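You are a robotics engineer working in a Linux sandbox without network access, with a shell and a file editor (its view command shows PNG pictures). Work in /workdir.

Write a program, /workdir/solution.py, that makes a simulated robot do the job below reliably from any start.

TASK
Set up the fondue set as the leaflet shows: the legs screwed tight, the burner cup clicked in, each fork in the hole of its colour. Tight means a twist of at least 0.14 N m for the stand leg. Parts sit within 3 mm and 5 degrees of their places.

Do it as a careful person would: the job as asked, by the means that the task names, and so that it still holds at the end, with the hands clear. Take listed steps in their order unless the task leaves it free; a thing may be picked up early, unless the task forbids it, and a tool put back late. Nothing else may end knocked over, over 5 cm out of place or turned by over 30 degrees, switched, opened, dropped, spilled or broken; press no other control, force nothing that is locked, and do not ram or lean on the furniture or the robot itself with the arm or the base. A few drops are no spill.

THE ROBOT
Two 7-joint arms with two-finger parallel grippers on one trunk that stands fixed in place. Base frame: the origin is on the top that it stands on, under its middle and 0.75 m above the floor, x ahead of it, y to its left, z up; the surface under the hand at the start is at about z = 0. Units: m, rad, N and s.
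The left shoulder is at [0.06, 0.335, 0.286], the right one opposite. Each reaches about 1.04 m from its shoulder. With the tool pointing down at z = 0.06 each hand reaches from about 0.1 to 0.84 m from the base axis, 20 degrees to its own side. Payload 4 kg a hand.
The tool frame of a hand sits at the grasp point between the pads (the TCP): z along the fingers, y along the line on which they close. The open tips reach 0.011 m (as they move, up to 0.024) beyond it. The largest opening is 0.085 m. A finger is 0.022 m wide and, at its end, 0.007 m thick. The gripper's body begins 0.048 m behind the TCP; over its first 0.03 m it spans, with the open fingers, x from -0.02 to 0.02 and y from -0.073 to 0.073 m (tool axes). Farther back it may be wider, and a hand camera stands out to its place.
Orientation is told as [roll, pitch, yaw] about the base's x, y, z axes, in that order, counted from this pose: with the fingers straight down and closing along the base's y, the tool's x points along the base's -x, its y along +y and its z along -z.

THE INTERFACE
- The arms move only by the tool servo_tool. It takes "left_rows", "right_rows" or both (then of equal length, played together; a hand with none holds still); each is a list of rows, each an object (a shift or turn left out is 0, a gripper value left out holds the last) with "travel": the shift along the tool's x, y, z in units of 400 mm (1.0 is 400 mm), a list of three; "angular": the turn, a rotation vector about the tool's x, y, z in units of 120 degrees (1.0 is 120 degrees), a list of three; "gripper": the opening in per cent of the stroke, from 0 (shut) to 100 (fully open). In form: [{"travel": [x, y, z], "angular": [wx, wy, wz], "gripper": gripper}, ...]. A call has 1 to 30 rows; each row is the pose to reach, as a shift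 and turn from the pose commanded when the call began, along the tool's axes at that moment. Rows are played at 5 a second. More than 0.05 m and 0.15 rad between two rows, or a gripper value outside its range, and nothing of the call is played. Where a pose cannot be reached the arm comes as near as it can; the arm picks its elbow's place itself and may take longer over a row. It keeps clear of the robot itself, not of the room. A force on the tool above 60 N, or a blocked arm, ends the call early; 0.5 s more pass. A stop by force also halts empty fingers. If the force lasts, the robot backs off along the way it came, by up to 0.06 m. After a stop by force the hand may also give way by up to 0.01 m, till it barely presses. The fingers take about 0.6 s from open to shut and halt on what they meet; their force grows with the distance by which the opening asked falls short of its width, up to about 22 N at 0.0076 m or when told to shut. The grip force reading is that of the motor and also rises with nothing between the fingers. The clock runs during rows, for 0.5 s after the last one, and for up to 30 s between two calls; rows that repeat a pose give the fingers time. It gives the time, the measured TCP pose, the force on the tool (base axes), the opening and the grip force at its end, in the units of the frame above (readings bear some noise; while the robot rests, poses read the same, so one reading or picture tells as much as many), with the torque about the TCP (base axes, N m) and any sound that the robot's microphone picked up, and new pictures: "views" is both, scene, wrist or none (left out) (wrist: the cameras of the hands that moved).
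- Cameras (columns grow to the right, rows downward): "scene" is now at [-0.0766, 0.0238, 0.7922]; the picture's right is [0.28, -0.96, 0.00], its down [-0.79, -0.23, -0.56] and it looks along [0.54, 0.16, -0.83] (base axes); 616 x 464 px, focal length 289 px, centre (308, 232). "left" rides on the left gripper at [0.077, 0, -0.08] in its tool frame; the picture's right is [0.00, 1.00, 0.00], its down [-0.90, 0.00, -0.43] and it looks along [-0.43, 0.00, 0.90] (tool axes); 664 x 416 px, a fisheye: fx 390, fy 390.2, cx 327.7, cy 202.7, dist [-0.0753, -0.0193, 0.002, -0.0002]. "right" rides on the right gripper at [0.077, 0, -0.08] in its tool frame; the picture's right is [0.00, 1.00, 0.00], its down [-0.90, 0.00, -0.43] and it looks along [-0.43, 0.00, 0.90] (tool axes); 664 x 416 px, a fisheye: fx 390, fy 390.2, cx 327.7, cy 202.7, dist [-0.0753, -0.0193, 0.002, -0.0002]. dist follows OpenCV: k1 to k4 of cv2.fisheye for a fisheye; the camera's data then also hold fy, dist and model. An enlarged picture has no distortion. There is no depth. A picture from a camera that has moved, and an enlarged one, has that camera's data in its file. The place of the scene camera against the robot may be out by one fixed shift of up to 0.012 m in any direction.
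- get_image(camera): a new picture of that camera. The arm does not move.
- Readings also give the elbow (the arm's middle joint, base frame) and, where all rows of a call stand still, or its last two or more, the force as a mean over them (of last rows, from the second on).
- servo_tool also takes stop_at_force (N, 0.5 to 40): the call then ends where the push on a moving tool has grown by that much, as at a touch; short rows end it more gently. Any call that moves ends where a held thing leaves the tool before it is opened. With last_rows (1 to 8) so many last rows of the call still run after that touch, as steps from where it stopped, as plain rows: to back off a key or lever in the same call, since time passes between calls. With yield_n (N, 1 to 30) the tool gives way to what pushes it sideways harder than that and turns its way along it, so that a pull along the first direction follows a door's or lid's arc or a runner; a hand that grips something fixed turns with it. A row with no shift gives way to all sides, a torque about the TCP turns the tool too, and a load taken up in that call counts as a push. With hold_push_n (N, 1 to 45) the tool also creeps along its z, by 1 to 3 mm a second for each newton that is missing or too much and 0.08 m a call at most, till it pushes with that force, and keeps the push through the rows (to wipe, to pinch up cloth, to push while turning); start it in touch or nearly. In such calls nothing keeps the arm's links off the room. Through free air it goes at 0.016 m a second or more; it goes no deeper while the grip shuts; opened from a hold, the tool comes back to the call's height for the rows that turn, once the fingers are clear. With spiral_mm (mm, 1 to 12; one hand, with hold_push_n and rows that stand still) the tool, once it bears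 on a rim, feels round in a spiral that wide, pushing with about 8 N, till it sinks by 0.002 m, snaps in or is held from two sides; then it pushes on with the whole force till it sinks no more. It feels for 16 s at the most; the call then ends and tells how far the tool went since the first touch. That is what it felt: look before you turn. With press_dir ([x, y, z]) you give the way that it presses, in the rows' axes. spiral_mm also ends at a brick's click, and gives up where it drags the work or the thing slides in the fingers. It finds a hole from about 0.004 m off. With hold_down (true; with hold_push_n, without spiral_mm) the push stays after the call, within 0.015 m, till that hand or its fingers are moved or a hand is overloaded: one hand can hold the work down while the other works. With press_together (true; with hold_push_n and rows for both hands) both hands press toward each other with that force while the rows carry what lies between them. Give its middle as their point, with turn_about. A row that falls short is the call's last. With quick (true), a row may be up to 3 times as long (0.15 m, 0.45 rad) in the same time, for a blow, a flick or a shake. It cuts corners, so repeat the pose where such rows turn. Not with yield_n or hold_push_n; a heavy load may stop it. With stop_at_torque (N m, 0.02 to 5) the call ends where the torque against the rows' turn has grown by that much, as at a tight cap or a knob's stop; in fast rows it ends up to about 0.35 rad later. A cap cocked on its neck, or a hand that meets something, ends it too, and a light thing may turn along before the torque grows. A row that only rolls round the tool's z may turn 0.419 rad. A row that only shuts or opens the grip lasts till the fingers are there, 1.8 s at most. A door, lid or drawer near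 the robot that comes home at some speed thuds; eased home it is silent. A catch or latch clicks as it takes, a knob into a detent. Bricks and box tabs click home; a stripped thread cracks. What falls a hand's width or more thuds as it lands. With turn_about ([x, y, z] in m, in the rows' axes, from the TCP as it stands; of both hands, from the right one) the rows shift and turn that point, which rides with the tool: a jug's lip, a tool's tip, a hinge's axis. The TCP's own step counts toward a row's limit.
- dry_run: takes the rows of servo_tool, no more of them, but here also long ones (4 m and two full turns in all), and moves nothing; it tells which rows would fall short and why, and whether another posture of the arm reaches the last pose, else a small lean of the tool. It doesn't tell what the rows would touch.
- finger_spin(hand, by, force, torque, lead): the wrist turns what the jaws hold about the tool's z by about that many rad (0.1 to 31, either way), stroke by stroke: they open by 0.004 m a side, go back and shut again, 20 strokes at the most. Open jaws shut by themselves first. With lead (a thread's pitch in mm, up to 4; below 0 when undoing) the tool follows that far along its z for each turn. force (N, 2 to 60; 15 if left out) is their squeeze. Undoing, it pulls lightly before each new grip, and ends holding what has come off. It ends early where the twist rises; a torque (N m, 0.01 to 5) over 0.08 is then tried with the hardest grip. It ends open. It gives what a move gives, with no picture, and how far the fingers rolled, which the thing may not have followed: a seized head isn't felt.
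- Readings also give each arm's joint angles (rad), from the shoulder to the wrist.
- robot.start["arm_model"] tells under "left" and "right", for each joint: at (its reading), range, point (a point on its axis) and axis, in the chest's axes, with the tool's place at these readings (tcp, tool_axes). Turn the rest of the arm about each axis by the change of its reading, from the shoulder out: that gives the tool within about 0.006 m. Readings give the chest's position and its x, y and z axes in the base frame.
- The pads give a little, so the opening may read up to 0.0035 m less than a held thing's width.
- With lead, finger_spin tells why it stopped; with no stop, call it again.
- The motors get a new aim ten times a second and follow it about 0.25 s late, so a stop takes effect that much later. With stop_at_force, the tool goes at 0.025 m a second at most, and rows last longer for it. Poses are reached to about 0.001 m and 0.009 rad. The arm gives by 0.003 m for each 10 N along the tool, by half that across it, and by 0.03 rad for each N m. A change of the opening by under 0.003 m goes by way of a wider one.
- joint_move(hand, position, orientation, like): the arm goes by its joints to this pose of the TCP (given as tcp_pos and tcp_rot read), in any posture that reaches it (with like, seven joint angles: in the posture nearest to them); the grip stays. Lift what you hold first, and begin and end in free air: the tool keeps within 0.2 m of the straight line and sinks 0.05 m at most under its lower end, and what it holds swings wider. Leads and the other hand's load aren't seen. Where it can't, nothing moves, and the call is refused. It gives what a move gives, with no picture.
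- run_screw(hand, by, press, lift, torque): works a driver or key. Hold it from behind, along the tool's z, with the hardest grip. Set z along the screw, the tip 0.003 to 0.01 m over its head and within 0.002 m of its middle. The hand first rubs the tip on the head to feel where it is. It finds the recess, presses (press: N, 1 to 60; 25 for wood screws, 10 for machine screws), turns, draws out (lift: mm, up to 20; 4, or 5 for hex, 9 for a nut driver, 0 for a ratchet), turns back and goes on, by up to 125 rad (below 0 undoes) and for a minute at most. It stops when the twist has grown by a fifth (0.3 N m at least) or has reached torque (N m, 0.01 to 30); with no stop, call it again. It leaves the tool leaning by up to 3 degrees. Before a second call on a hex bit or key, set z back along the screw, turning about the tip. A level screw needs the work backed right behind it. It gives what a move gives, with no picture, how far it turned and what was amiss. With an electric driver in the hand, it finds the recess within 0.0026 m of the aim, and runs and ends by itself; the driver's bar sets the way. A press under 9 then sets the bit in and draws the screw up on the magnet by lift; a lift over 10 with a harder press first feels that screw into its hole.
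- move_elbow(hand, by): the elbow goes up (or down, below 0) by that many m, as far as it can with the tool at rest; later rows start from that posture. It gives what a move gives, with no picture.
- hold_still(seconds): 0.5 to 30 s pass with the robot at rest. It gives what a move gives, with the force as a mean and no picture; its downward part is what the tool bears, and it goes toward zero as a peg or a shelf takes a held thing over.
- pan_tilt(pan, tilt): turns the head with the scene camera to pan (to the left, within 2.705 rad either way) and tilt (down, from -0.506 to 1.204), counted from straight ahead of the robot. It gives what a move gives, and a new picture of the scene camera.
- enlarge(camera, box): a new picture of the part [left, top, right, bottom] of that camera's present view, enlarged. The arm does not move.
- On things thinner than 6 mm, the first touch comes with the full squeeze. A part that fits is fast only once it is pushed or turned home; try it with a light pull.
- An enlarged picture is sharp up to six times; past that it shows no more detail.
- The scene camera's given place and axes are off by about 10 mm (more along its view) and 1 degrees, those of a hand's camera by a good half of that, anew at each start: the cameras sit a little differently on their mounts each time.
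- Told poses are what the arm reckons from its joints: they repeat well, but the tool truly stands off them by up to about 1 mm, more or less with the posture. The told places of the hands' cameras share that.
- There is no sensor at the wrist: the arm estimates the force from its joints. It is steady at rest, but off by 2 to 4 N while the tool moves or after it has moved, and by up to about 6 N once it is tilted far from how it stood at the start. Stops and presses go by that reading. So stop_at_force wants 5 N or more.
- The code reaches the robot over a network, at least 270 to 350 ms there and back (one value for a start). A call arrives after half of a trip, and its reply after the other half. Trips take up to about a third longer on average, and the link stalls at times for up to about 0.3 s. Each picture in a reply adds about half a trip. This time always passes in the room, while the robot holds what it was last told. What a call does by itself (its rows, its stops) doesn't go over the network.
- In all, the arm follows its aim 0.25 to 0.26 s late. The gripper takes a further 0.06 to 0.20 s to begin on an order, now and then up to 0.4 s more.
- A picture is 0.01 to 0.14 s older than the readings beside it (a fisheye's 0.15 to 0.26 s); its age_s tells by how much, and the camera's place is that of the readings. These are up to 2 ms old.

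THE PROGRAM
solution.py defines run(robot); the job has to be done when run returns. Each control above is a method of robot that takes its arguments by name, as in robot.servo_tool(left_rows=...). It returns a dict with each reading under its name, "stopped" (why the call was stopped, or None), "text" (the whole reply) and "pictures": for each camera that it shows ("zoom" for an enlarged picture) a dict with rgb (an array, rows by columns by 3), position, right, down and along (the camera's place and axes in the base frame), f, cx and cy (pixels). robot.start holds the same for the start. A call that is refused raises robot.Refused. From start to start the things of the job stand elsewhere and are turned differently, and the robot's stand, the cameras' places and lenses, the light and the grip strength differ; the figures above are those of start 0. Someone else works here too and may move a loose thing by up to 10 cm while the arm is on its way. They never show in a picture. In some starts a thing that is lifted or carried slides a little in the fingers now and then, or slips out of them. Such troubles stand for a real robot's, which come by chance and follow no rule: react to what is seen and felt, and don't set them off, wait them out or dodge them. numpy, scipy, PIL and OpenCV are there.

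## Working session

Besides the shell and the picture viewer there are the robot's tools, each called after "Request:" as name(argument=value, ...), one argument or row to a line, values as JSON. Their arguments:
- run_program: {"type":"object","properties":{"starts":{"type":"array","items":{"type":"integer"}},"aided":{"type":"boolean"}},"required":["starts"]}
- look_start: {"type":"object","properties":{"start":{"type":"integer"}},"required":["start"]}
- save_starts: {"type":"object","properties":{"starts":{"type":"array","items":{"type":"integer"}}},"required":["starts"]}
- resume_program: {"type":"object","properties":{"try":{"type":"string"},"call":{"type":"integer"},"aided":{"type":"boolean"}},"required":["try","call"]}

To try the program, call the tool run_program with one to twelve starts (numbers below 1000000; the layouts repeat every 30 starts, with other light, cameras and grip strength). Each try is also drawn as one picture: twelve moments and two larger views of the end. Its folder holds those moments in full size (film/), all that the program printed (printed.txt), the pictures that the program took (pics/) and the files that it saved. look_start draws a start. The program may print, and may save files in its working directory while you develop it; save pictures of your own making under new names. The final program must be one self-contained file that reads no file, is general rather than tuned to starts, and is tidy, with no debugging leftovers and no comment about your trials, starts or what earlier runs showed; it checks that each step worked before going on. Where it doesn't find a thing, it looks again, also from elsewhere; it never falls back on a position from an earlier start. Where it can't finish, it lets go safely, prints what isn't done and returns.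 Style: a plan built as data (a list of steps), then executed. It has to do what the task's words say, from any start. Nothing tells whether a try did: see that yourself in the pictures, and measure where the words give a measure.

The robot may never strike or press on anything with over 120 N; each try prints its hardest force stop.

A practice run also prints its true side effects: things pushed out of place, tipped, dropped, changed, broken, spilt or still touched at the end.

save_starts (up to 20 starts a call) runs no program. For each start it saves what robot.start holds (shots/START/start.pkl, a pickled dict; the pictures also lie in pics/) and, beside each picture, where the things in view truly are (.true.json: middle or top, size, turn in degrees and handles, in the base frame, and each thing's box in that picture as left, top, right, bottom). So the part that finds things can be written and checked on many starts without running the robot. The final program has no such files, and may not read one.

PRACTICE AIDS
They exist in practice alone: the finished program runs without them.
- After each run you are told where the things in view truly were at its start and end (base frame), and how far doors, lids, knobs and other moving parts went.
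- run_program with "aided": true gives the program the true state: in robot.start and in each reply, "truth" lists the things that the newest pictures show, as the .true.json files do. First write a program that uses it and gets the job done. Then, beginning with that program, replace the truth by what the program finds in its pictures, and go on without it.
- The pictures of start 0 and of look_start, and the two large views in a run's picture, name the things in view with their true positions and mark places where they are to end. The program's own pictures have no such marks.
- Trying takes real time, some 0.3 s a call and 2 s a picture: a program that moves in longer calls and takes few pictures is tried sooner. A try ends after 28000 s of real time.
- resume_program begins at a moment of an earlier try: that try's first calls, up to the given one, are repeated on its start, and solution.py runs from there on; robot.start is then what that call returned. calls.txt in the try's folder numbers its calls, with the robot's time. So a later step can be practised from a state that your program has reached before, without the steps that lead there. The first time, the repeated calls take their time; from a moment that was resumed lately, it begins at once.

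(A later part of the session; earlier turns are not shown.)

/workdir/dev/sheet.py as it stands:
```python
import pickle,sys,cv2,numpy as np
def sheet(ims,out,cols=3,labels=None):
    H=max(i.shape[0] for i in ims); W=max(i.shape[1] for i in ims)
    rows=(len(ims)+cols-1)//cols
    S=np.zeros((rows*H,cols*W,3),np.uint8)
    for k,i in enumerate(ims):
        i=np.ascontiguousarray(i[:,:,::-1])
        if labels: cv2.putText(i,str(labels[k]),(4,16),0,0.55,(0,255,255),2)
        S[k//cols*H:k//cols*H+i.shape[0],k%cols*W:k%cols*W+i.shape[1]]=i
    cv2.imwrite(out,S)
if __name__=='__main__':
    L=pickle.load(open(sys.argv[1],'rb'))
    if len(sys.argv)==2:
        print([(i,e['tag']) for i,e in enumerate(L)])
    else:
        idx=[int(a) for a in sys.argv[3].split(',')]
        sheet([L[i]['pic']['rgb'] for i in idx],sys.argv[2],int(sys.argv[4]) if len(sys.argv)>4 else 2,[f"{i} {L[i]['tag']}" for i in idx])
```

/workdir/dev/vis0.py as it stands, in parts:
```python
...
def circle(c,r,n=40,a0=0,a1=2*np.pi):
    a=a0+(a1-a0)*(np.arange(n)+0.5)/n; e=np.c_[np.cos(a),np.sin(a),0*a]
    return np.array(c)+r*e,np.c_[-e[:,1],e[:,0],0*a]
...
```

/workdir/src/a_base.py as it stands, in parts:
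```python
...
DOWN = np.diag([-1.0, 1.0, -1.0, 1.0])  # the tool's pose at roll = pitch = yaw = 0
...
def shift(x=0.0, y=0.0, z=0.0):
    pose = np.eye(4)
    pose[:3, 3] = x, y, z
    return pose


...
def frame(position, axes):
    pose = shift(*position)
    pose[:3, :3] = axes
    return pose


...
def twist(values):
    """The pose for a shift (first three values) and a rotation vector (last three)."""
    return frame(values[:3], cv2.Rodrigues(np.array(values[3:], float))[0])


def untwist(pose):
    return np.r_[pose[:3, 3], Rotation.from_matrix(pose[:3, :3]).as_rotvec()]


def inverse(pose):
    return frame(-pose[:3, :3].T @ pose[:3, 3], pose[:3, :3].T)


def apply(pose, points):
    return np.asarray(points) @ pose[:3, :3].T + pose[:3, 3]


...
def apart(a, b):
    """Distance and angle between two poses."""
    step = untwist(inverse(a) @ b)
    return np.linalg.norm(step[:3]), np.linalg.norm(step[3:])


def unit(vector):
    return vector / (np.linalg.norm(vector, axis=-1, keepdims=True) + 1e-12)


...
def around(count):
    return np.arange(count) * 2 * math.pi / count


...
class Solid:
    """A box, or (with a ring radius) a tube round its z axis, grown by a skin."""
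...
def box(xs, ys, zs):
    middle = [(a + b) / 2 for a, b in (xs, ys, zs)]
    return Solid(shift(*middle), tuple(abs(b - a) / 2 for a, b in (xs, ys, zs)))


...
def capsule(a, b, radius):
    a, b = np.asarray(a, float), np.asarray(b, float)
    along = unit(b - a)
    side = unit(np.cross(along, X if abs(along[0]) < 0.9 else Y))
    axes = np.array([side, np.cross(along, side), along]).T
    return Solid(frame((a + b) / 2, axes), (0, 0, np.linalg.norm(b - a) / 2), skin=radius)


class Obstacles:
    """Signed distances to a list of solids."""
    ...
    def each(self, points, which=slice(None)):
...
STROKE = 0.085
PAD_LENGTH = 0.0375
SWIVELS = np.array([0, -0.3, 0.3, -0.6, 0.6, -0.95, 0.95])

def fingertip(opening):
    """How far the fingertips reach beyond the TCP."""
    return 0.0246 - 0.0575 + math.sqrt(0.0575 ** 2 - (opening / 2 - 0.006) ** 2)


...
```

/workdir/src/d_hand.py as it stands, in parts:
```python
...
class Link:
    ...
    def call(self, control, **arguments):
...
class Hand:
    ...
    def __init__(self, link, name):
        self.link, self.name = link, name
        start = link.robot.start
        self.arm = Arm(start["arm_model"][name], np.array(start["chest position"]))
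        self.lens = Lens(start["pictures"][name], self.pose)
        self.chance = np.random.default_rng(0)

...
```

View /workdir/v/a.png

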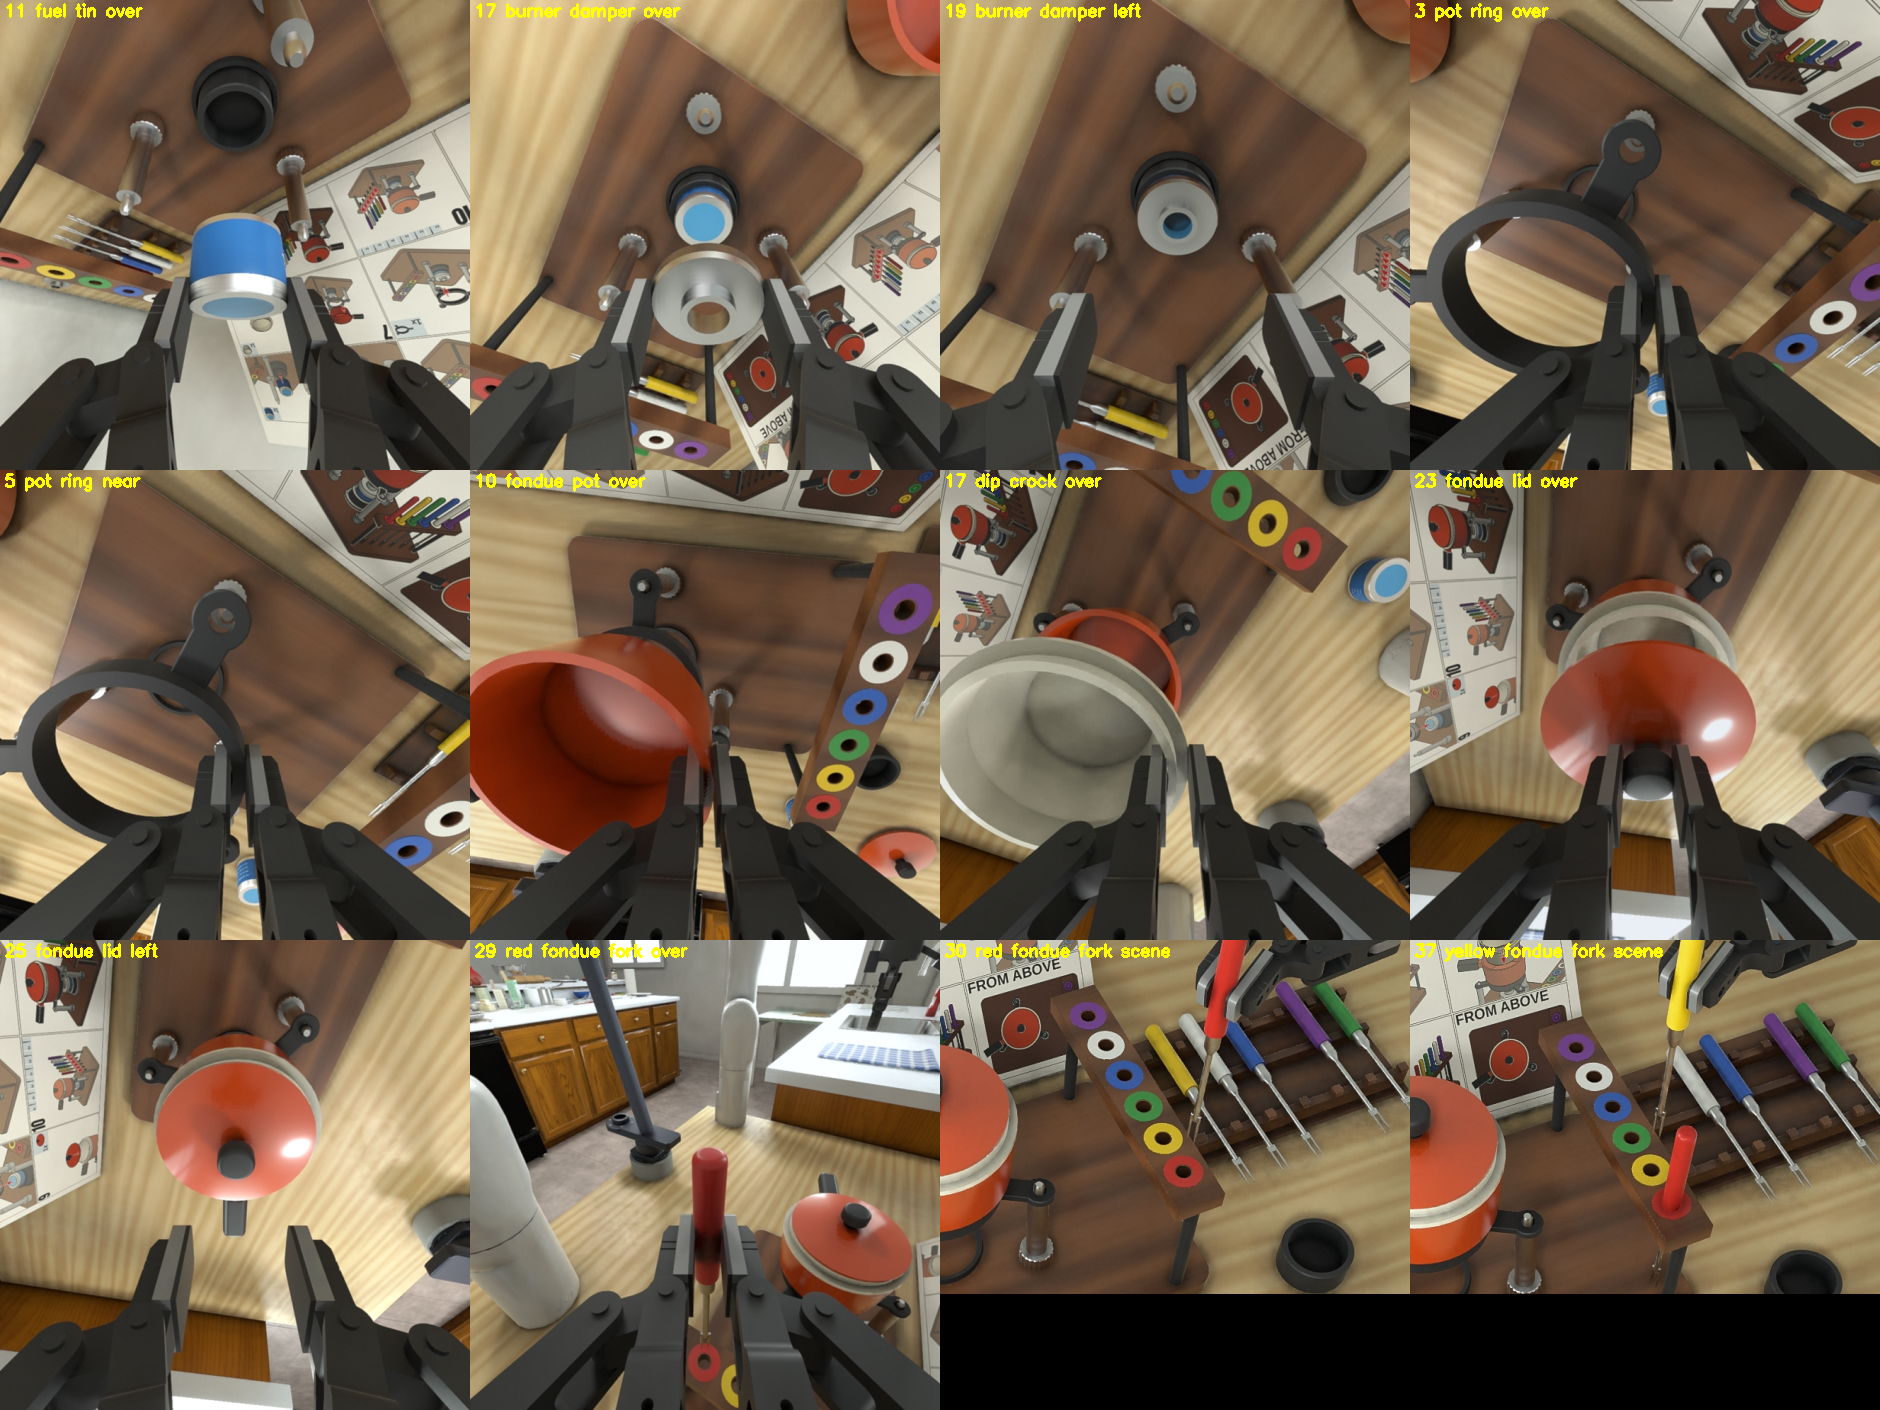

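```bash
cd /workdir/src && cat > a2_outline.py <<'E'


# ------------------------------------------------------------------------------ outlines

RIDGE, GROOVE, CURVE = 0, 1, 2


class Outline:
    """Edge points of a shape. Each row: point, direction, the two faces' normals, sort of edge."""

    def __init__(self, rows):
        self.rows = np.asarray(rows, float).reshape(-1, 13)

    def __add__(self, other):
        return Outline(np.vstack([self.rows, other.rows]))

    def at(self, pose):
        rows = self.rows.copy()
        rows[:, :12] = (rows[:, :12].reshape(-1, 3) @ pose[:3, :3].T).reshape(-1, 12)
        rows[:, :3] += pose[:3, 3]
        return Outline(rows)

    def facing(self, eye):
        """The rows of the edges that face an eye."""
        sight = unit(eye - self.rows[:, :3])
        a, b = (sight * self.rows[:, 6:9]).sum(1), (sight * self.rows[:, 9:12]).sum(1)
        shown = [np.maximum(a, b) > 0.12, np.minimum(a, b) > 0.12, a * b < 0]
        return self.rows[np.choose(self.rows[:, 12].astype(int), shown)]


NO_OUTLINE = Outline([])


def turned(*profile):
    """The outline of a body of revolution. The profile (radius, height; in mm) runs out along the
    underside, up the outside and in over the top; its first and last corners give no edge."""
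    profile = np.array(profile) / 1000
    runs = unit(np.diff(profile, axis=0))
    normals = np.c_[runs[:, 1], -runs[:, 0]]

    def swept(pair, angles):
        return np.c_[pair[0] * np.cos(angles), pair[0] * np.sin(angles), np.full(len(angles), pair[1])]

    rows = []
    for corner, before, after in zip(profile[1:-1], normals, normals[1:]):
        angles = around(12 + int(corner[0] * 800))
        sort = GROOVE if before[0] * after[1] - before[1] * after[0] < -0.05 else RIDGE
        rows.append(np.c_[swept(corner, angles), swept((1, 0), angles + math.pi / 2),
                          swept(before, angles), swept(after, angles), np.full(len(angles), sort)])
    angles, half = around(40), math.pi / 40
    for start, end, run, normal in zip(profile, profile[1:], runs, normals):
        count = int(np.linalg.norm(end - start) / 0.004) if normal[0] > 0.7 else 0
        for k in (np.arange(count) + 0.5) / max(count, 1):
            rows.append(np.c_[swept(start + k * (end - start), angles), swept(run, angles),
                              swept(normal, angles - half), swept(normal, angles + half), np.full(40, CURVE)])
    return Outline(np.vstack(rows))


def straight(a, b, one, other, count):
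    """A straight edge between two faces with the given normals."""
    a, b = np.array(a, float), np.array(b, float)
    return Outline([[*(a + k * (b - a)), *unit(b - a), *one, *other, RIDGE] for k in (np.arange(count) + 0.5) / count])


def rectangle(xs, ys, height, inset, count):
    """The straight parts of the edges round a level face."""
    edges = [straight((x, ys[0] + inset, height), (x, ys[1] - inset, height), Z, side * X, count)
             for x, side in zip(xs, (-1, 1))]
    edges += [straight((xs[0] + inset, y, height), (xs[1] - inset, y, height), Z, side * Y, count)
              for y, side in zip(ys, (-1, 1))]
    return sum(edges, NO_OUTLINE)


def finger_outline(opening):
    """The finger pads as the hand's camera sees them, in tool axes."""
    tip, root, edges = fingertip(opening), fingertip(opening) - PAD_LENGTH, []
    for side in (-1, 1):
        face, seam, back = (side * (opening / 2 + d) for d in (0, PAD_SEAM, PAD_THICKNESS))
        edges += [straight((0.011, y, root + 0.002), (0.011, y, tip - 0.006), X, X, 14) for y in (seam, back)]
        edges += [straight((-0.011, face, root + 0.002), (-0.011, face, tip - 0.006), -side * Y, -X, 14),
                  straight((0.011, seam + side * 0.0008, root), (0.011, back - side * 0.0008, root), X, X, 6),
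                  straight((0.009, face, root), (-0.009, face, root), -side * Y, -side * Y, 8),
                  straight((PAD_NOSE[0], seam, tip - PAD_NOSE[1]), (PAD_NOSE[0], back, tip - PAD_NOSE[1]), X, X, 6)]
    return sum(edges, NO_OUTLINE)


def finger_solids(opening):
    """What the gripper hides from its camera, in tool axes."""
    half, tip = opening / 2, fingertip(opening)
    solids = [box((-0.021, 0.021), (-0.04, 0.04), (-0.07, -0.047))]
    for side in (-1, 1):
        knuckle, pin = np.array([0, side * (half + 0.007), tip - 0.05]), np.array([0, side * (half + 0.026), tip - 0.051])
        root, crank = np.array([0, side * 0.013, -0.066]), np.array([0, side * (0.06 + half / 6), -0.075])
        solids += [box((-0.012, 0.012), (side * (half - 0.0005), side * (half + 0.014)), (tip - 0.05, tip + 0.0005))]
        for a, b, width in ((knuckle, root, 0.0135), (knuckle, pin, 0.008), (pin, crank, 0.008)):
            link = capsule(a, b, 0.007)
            solids.append(Solid(link.pose, (0, width, link.half[2]), skin=0.007))
    return solids
E
cat > c_vision.py <<'E'


# ------------------------------------------------------------------------------ pictures

def camera_pose(picture):
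    axes = np.array([picture["right"], picture["down"], picture["along"]]).T
    return frame(picture["position"], Rotation.from_matrix(axes).as_matrix())


def sample(image, pixels):
    """The image's values at an array [row, column, 2] of pixel places."""
    return cv2.remap(image, np.ascontiguousarray(pixels, np.float32), None, cv2.INTER_LINEAR,
                     borderMode=cv2.BORDER_REPLICATE)


class Picture:
    """A picture without distortion, with the poses of its camera and of the tool that carries it."""

    def __init__(self, data, lens, opening=None):
        self.rgb, self.focal = data["rgb"], data["f"]
        self.centre = np.array([data["cx"], data["cy"]]) - 0.5
        self.size = np.array(self.rgb.shape[1::-1])
        self.lens, self.told = lens, camera_pose(data)
        self.tool = self.told @ inverse(lens.mount)
        self.fingers = [] if opening is None else [solid.at(self.tool) for solid in finger_solids(opening)]
        self.smooth = cv2.GaussianBlur(16 * np.sqrt(self.rgb.astype(np.float32) + 8), (0, 0), 0.8)
        self.maps = {}

    @property
    def pose(self):
        return self.told @ self.lens.error

    def pixels(self, points):
        """Where points given in the camera's axes appear."""
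        return points[..., :2] * (self.focal / np.maximum(points[..., 2:], 0.01)) + self.centre

    def holds(self, pixels):
        return ((pixels > 3) & (pixels < self.size - 4)).all(-1)

    def edge_map(self, blur):
        """Edge strength (up to 1) times the cosine and sine of twice the edge's direction."""
        blur = max(1, round(blur))
        if blur not in self.maps:
            across, down = (cv2.Sobel(self.smooth, -1, *order, scale=0.25) for order in ((1, 0), (0, 1)))
            field = np.dstack([(down * down - across * across).sum(2), -2 * (across * down).sum(2)])
            strength = np.hypot(field[..., :1], field[..., 1:])
            self.maps[blur] = cv2.GaussianBlur(field / (strength + 150), (0, 0), blur)
        return self.maps[blur]

    def edges_near(self, pixels, normals, reach):
        """For each pixel the offset along its normal to the likeliest edge, and that edge's strength."""
        offsets = np.arange(-reach - 1, reach + 1.01, 0.5)
        lines = pixels[:, None] + offsets[:, None] * normals[:, None]
        beside = 1.5 * (normals[:, ::-1] * [1, -1])[:, None]
        colours = sum(sample(self.smooth, lines + k * beside) for k in (-1, 0, 1)) / 3
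        slope = np.linalg.norm(colours[:, 2:] - colours[:, :-2], axis=2)
        before, here, after, offsets = slope[:, :-2], slope[:, 1:-1], slope[:, 2:], offsets[2:-2]
        merit = np.sqrt(here) * (here >= before) * (here > after) * np.exp(-1.5 * (offsets / reach) ** 2)
        best = np.arange(len(pixels)), merit.argmax(1)
        bend = np.minimum(before[best] - 2 * here[best] + after[best], -1e-6)
        return offsets[best[1]] + 0.25 * (before[best] - after[best]) / bend, here[best] * (merit[best] > 0)


class Lens:
    """A camera: where it is said to sit on its carrier, and by how much it truly sits otherwise."""

    def __init__(self, link, name, carrier):
        self.link, self.name = link, name
        self.error = np.eye(4)
        self.note(link.robot.start["pictures"][name], carrier)

    def note(self, picture, carrier):
        self.data = {key: value for key, value in picture.items() if key != "rgb"}
        self.size = np.array(picture["rgb"].shape[1::-1])
        self.mount = inverse(carrier) @ camera_pose(picture)

    def raw_pixels(self, spots):
        """Where directions (x / z, y / z) fall in the camera's own picture."""
        data = self.data
        if data.get("model") == "fisheye":
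            spots = cv2.fisheye.distortPoints(spots[None], np.eye(3), np.array(data["dist"], float))[0]
        return spots * data["f"] + [data["cx"], data["cy"]]

    def look(self, carrier, points, opening=None):
        """A picture enlarged round some points."""
        rays = apply(inverse(carrier @ self.mount @ self.error), points)
        spots = np.clip(rays[:, :2] / np.maximum(rays[:, 2:], 0.01), -1.2, 1.2)
        middle, half = (spots.max(0) + spots.min(0)) / 2, np.ptp(spots, axis=0) / 2
        if self.data.get("model") == "fisheye":
            half = max(half.max() * 1.08, 0.2) * np.array([1, 0.15])
        else:
            half = max((half / self.size).max() * 1.08, 1 / (12 * self.data["f"])) * self.size
        low, high = self.raw_pixels(np.array([middle - half, middle + half]))
        width = np.minimum(high - low, self.size)
        low = np.clip(low, 0, self.size - width)
        reply = self.link.call("enlarge", camera=self.name, box=[int(v) for v in (*low, *(low + width))])
        return Picture(reply["pictures"]["zoom"], self, opening)


# ------------------------------------------------------------------------------ fitting outlines

class Guess:
    """A pose being refined: it may shift and turn about a pivot by about the given spreads."""

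    def __init__(self, start, spreads, pivot=None):
        self.pivot = shift(*start[:3, 3]) if pivot is None else pivot
        self.rest = inverse(self.pivot) @ start
        self.spreads, self.values = np.array(spreads, float), np.zeros(6)

    @property
    def pose(self):
        return self.pivot @ twist(self.values) @ self.rest


def unhidden(points, eye, solids):
    """Which points an eye sees past some solids."""
    clear = np.ones(len(points), bool)
    if not solids or not len(points):
        return clear
    obstacles, lengths = Obstacles(solids), np.linalg.norm(eye - points, axis=1)
    middle = points.mean(0)
    way = obstacles.each(np.linspace(middle, eye, 12)).min(1)
    near = np.flatnonzero(way < np.linalg.norm(points - middle, axis=1).max() + lengths.max() / 20)
    rays, gone = (eye - points) / lengths[:, None], np.full(len(points), 0.003)
    for _ in range(22 if len(near) else 0):
        open_ = np.flatnonzero(clear & (gone < lengths - 0.02))
        if not len(open_):
            break
        gaps = obstacles.each(points[open_] + gone[open_, None] * rays[open_], near).min(0)
        clear[open_] = gaps > -0.0004
        gone[open_] += np.maximum(gaps, 0) + 0.0015
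    return clear


class Sighting:
    """A shape in a picture. body() and camera() give their present poses in the base frame."""

    def __init__(self, picture, outline, body, solids=(), others=(), camera=None):
        self.picture, self.outline, self.body = picture, outline, body
        self.solids, self.others = list(solids), list(others)
        self.camera = camera or (lambda: picture.pose)
        self.choose()

    def choose(self):
        """Keep the edges that should show in the picture."""
        body, eye = self.body(), self.camera()[:3, 3]
        self.rows = self.outline.facing(apply(inverse(body), eye))
        self.facing = len(self.rows)
        self.rows = self.rows[self.picture.holds(self.pixels())]
        solids = [solid.at(body) for solid in self.solids] + self.others
        self.rows = self.rows[unhidden(apply(body, self.rows[:, :3]), eye, solids)]

    def pixels(self, along=0.0):
        view = inverse(self.camera()) @ self.body()
        return self.picture.pixels(apply(view, self.rows[:, :3] + along * self.rows[:, 3:6]))

    def measure(self, reach):
        """Look for each edge within so many pixels of where it should be."""
        pixels = self.pixels()
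        self.normals = unit(self.pixels(1e-4) - pixels)[:, ::-1] * [1, -1]
        offsets, self.strengths = np.zeros((2, 0))
        if len(pixels):
            offsets, self.strengths = self.picture.edges_near(pixels, self.normals, reach)
        self.found = pixels + offsets[:, None] * self.normals

    def misses(self):
        return ((self.pixels() - self.found) * self.normals).sum(1)

    def support(self):
        """The share of the expected edges that the picture shows in their places."""
        self.measure(3)
        slack = 0.7 + 0.00025 * self.picture.focal / np.linalg.norm(self.body()[:3, 3] - self.camera()[:3, 3])
        return ((np.abs(self.misses()) < slack) & (self.strengths > 3)).sum() / max(len(self.rows), 25)

    def scores(self, shifts, step):
        """How well the edges fit with the body shifted by each of some vectors, a step apart."""
        if len(self.rows) < 10:
            return np.zeros(len(shifts))
        camera, every = inverse(self.camera()), slice(None, None, 1 + len(self.rows) // 140)
        points = apply(camera @ self.body(), self.rows[every, :3])
        along = unit(self.pixels(1e-4) - self.pixels())[every]
        doubled = np.c_[along[:, 0] ** 2 - along[:, 1] ** 2, 2 * along[:, 0] * along[:, 1]].astype(np.float32)
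        field = self.picture.edge_map(0.45 * step * self.picture.focal / max(points[:, 2].mean(), 0.05))
        pixels = self.picture.pixels(points.astype(np.float32) + (shifts @ camera[:3, :3].T).astype(np.float32)[:, None])
        return np.einsum("snk,nk->s", sample(field, pixels), doubled) / len(doubled)


def refine(sightings, guesses, reaches=(6, 4, 3, 2)):
    """Adjust the guesses till the outlines lie on the pictures' edges."""
    free = [(guess, k) for guess in guesses for k in np.flatnonzero(guess.spreads)]
    for stage, reach in enumerate(reaches):
        for sighting in sightings:
            if stage == len(reaches) - 2:
                sighting.choose()
            sighting.measure(reach)
        misses = np.concatenate([s.misses() for s in sightings])
        trust = np.concatenate([np.clip((s.strengths - 1.5) / 4, 0, 1) for s in sightings])
        rates = []
        for guess, k in free:
            guess.values[k] += 1e-5
            rates.append((np.concatenate([s.misses() for s in sightings]) - misses) * guess.spreads[k] / 1e-5)
            guess.values[k] -= 1e-5
        rates, gone = np.array(rates), np.array([guess.values[k] / guess.spreads[k] for guess, k in free])
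        change = np.zeros(len(free))
        for scale in reach * np.array([0.6, 0.4, 0.3, 0.25, 0.25]):
            weighted = rates * (0.5 * trust / (1 + ((misses + change @ rates) / scale) ** 2) ** 2)
            change = -np.linalg.solve(weighted @ rates.T + np.eye(len(free)), weighted @ misses + gone)
        for (guess, k), amount in zip(free, change):
            guess.values[k] += amount * guess.spreads[k]


def lattice(step, *spans):
    """Points a step apart, out to either side by each of some vectors."""
    points = np.zeros((1, 3))
    for span in spans:
        count = round(np.linalg.norm(span) / step)
        points = (points[:, None] + np.outer(np.arange(-count, count + 1) * step, unit(np.array(span)))).reshape(-1, 3)
    return points


def peaks(points, scores, spacing, count):
    """The best-scoring points that lie some way apart."""
    scores, best = scores.copy(), []
    while len(best) < count and len(scores) and scores.max() > 0:
        best.append(scores.argmax())
        scores[np.linalg.norm(points - points[best[-1]], axis=1) < spacing] = 0
    return best
E
python3 - <<'E'
s=open('/workdir/src/a_base.py').read()
s=s.replace("PAD_LENGTH = 0.0375\n","PAD_LENGTH, PAD_SEAM, PAD_THICKNESS = 0.0375, 0.0014, 0.0066\nPAD_NOSE = 0.0092, 0.0015     # where the pad's rounded end shows against the background\n")
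open('/workdir/src/a_base.py','w').write(s)
s=open('/workdir/src/d_hand.py').read()
s=s.replace('Lens(start["pictures"][name], self.pose)','Lens(link, name, self.pose)')
open('/workdir/src/d_hand.py','w').write(s)
E
cat > ../dev/V.py <<'E'
import sys,pickle,time,json,glob; sys.path.insert(0,'/workdir/dev')
from sheet import sheet
for f in ('a_base','a2_outline','b_parts','c_vision'): exec(open(f'/workdir/src/{f}.py').read())
np.set_printoptions(precision=2,suppress=True,linewidth=200)
def rpose(r,h): return frame(r[h+'_tcp_pos'],Rotation.from_euler('xyz',r[h+'_tcp_rot']).as_matrix())@DOWN
def lenses(start):
    class R: pass
    R.start=start; R.robot=R
    return {h:Lens(R,h,rpose(start,h) if h!='scene' else np.eye(4)) for h in ('left','right','scene')}
def shot(s): return pickle.load(open(f'/workdir/shots/{s}/start.pkl','rb'))
def draw(sightings,scale=1):
    im=cv2.resize(sightings[0].picture.rgb,None,fx=scale,fy=scale,interpolation=cv2.INTER_AREA if scale<1 else cv2.INTER_CUBIC)
    for s in sightings:
        s.measure(3); ok=(np.abs(s.misses())<1)&(s.strengths>3)
        for u,o in zip((s.pixels()+0.5)*scale-0.5,ok): cv2.circle(im,(int(u[0]*8),int(u[1]*8)),9,(0,255,0) if o else (255,0,255),-1,cv2.LINE_AA,3)
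    return im
def old(run): return pickle.load(open(f'/workdir/runs/{run}/log.pkl','rb'))
def oldpic(e,LN):
    p=e['pic']; r=e['read']
    h=min(('left','right'),key=lambda h:np.linalg.norm(np.array(r[h+'_tcp_pos'])-p['position']))
    if np.linalg.norm(np.array(r[h+'_tcp_pos'])-p['position'])>0.15: return Picture(p,LN['scene'])
    pic=Picture(p,LN[h],r[h+'_opening']); pic.opening=r[h+'_opening']; pic.hand=h; return pic
E
cat > ../dev/f1.py <<'E'
from V import *
LN=lenses(shot(3)); C=pickle.load(open('cam3.pkl','rb'))
print([untwist(LN[h].mount)*1000 for h in ('left','right')]); print([untwist(lenses(shot(s))['right'].mount)*1000 for s in (0,1,2)])
for c in 'LR': print(c,np.array([C[c+k] for k in 'xyzabc'])*1000)
ims=[]
def cal(pic):
    g=Guess(np.eye(4),[.005]*3+[.01]*3)
    s=Sighting(pic,finger_outline(pic.opening),lambda:pic.tool,camera=lambda:pic.told@g.pose)
    sh=lattice(.0012,.009*X,.009*Y,.009*Z); sc=s.scores(sh@pic.told[:3,:3].T,.0012); g.values[:3]=-sh[sc.argmax()]
    s.choose(); refine([s],[g],(6,6,4,3,2,2)); print(pic.hand,pic.opening,int(pic.focal),g.values*1000,round(s.support(),2),round(sc.max(),2)); return s
for e in old('007_start3'): ims.append(draw([cal(oldpic(e,LN))]))
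for e in old('014_start3'):
    if 'look' in e['tag'] or 'left' in e['tag']: cal(oldpic(e,LN))
sheet([ims[4],ims[6]],'../v/a.png',2)
E
cd ../dev; python3 f1.py
```

```text
[array([  75.6 ,    0.05,  -79.6 , -346.95, -349.34, 1541.21]), array([  77.06,    0.55,  -79.65, -347.15, -349.7 , 1541.48])]
[array([  77.1 ,   -0.5 ,  -79.6 , -348.05, -349.68, 1543.16]), array([  76.76,    0.2 ,  -79.45, -349.64, -348.18, 1544.25]), array([  76.5 ,    0.2 ,  -79.8 , -346.69, -347.32, 1542.45])]
L [-2.74 -0.74  0.87  6.32  1.78 -5.72]
R [-3.56 -4.63  2.38 -0.69 -6.86 -0.63]
left 0.0853 864 [-1.65 -0.32  1.18  2.17 -4.97 -2.67] 0.97 0.25
left 0.0853 826 [-0.71  1.01  3.32  9.9   7.2  -0.9 ] 0.85 0.26
left 0.0428 813 [-2.22 -1.55 -0.   -6.29  1.17 -4.62] 0.87 0.21
left 0.0108 813 [-1.7  -1.24  0.23 -4.3  -1.56 -2.18] 1.0 0.21
right 0.0853 864 [-4.33 -4.32  3.2  -3.18 -3.48  1.37] 1.0 0.25
right 0.0853 826 [-4.62 -4.61  2.11 -1.33 -4.43 -6.29] 0.98 0.28
right 0.0428 813 [-3.68 -4.67  2.61 -2.95 -7.18  0.86] 1.0 0.24
right 0.0097 813 [ -4.14  -5.17   3.31 -11.53  -2.48  -1.58] 1.0 0.26
right 0.0 390 [-4.85 -4.35 -3.93  3.21 -1.57  1.05] 0.66 0.39
right 0.0 963 [ -4.51  -9.81 -11.35   2.87  -5.14  -0.59] 0.54 0.19
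right 0.0 390 [-3.68 -4.51 -4.31  2.93 -1.17  0.82] 0.71 0.4
right 0.0 390 [-4.83 -4.07 -3.41  3.84 -2.18  1.46] 0.61 0.38
right 0.0 390 [-4.83 -4.35 -3.84  2.85 -1.55  1.48] 0.62 0.4
right 0.0 390 [-4.78 -4.3  -3.7   2.77 -1.95  1.46] 0.62 0.4
right 0.0 390 [-4.76 -4.2  -3.68  3.64 -2.68  1.09] 0.62 0.41
right 0.0 390 [-4.82 -4.35 -3.83  2.88 -1.73  1.25] 0.62 0.41
right 0.072 443 [-3.81 -4.92  2.66 -5.27 -6.32  0.39] 1.0 0.51
right 0.0676 443 [-3.79 -4.76  3.11 -5.08 -6.53  0.37] 1.0 0.47
left 0.0608 443 [-1.63 -0.68  0.79  0.58 -3.   -3.01] 1.0 0.4
right 0.0612 443 [-4.13 -4.59  2.75 -2.18 -3.88 -1.44] 0.95 0.51
right 0.0573 443 [-3.69 -4.63  2.75 -2.77 -7.34  0.48] 0.98 0.45
right 0.0685 443 [-3.66 -4.92  2.58 -4.85 -7.25  1.32] 1.0 0.51
right 0.064 443 [-3.62 -4.77  2.96 -4.41 -7.72  1.01] 1.0 0.43
right 0.0239 443 [-3.81 -4.09  3.56 -1.3  -6.22  0.47] 0.99 0.46
```

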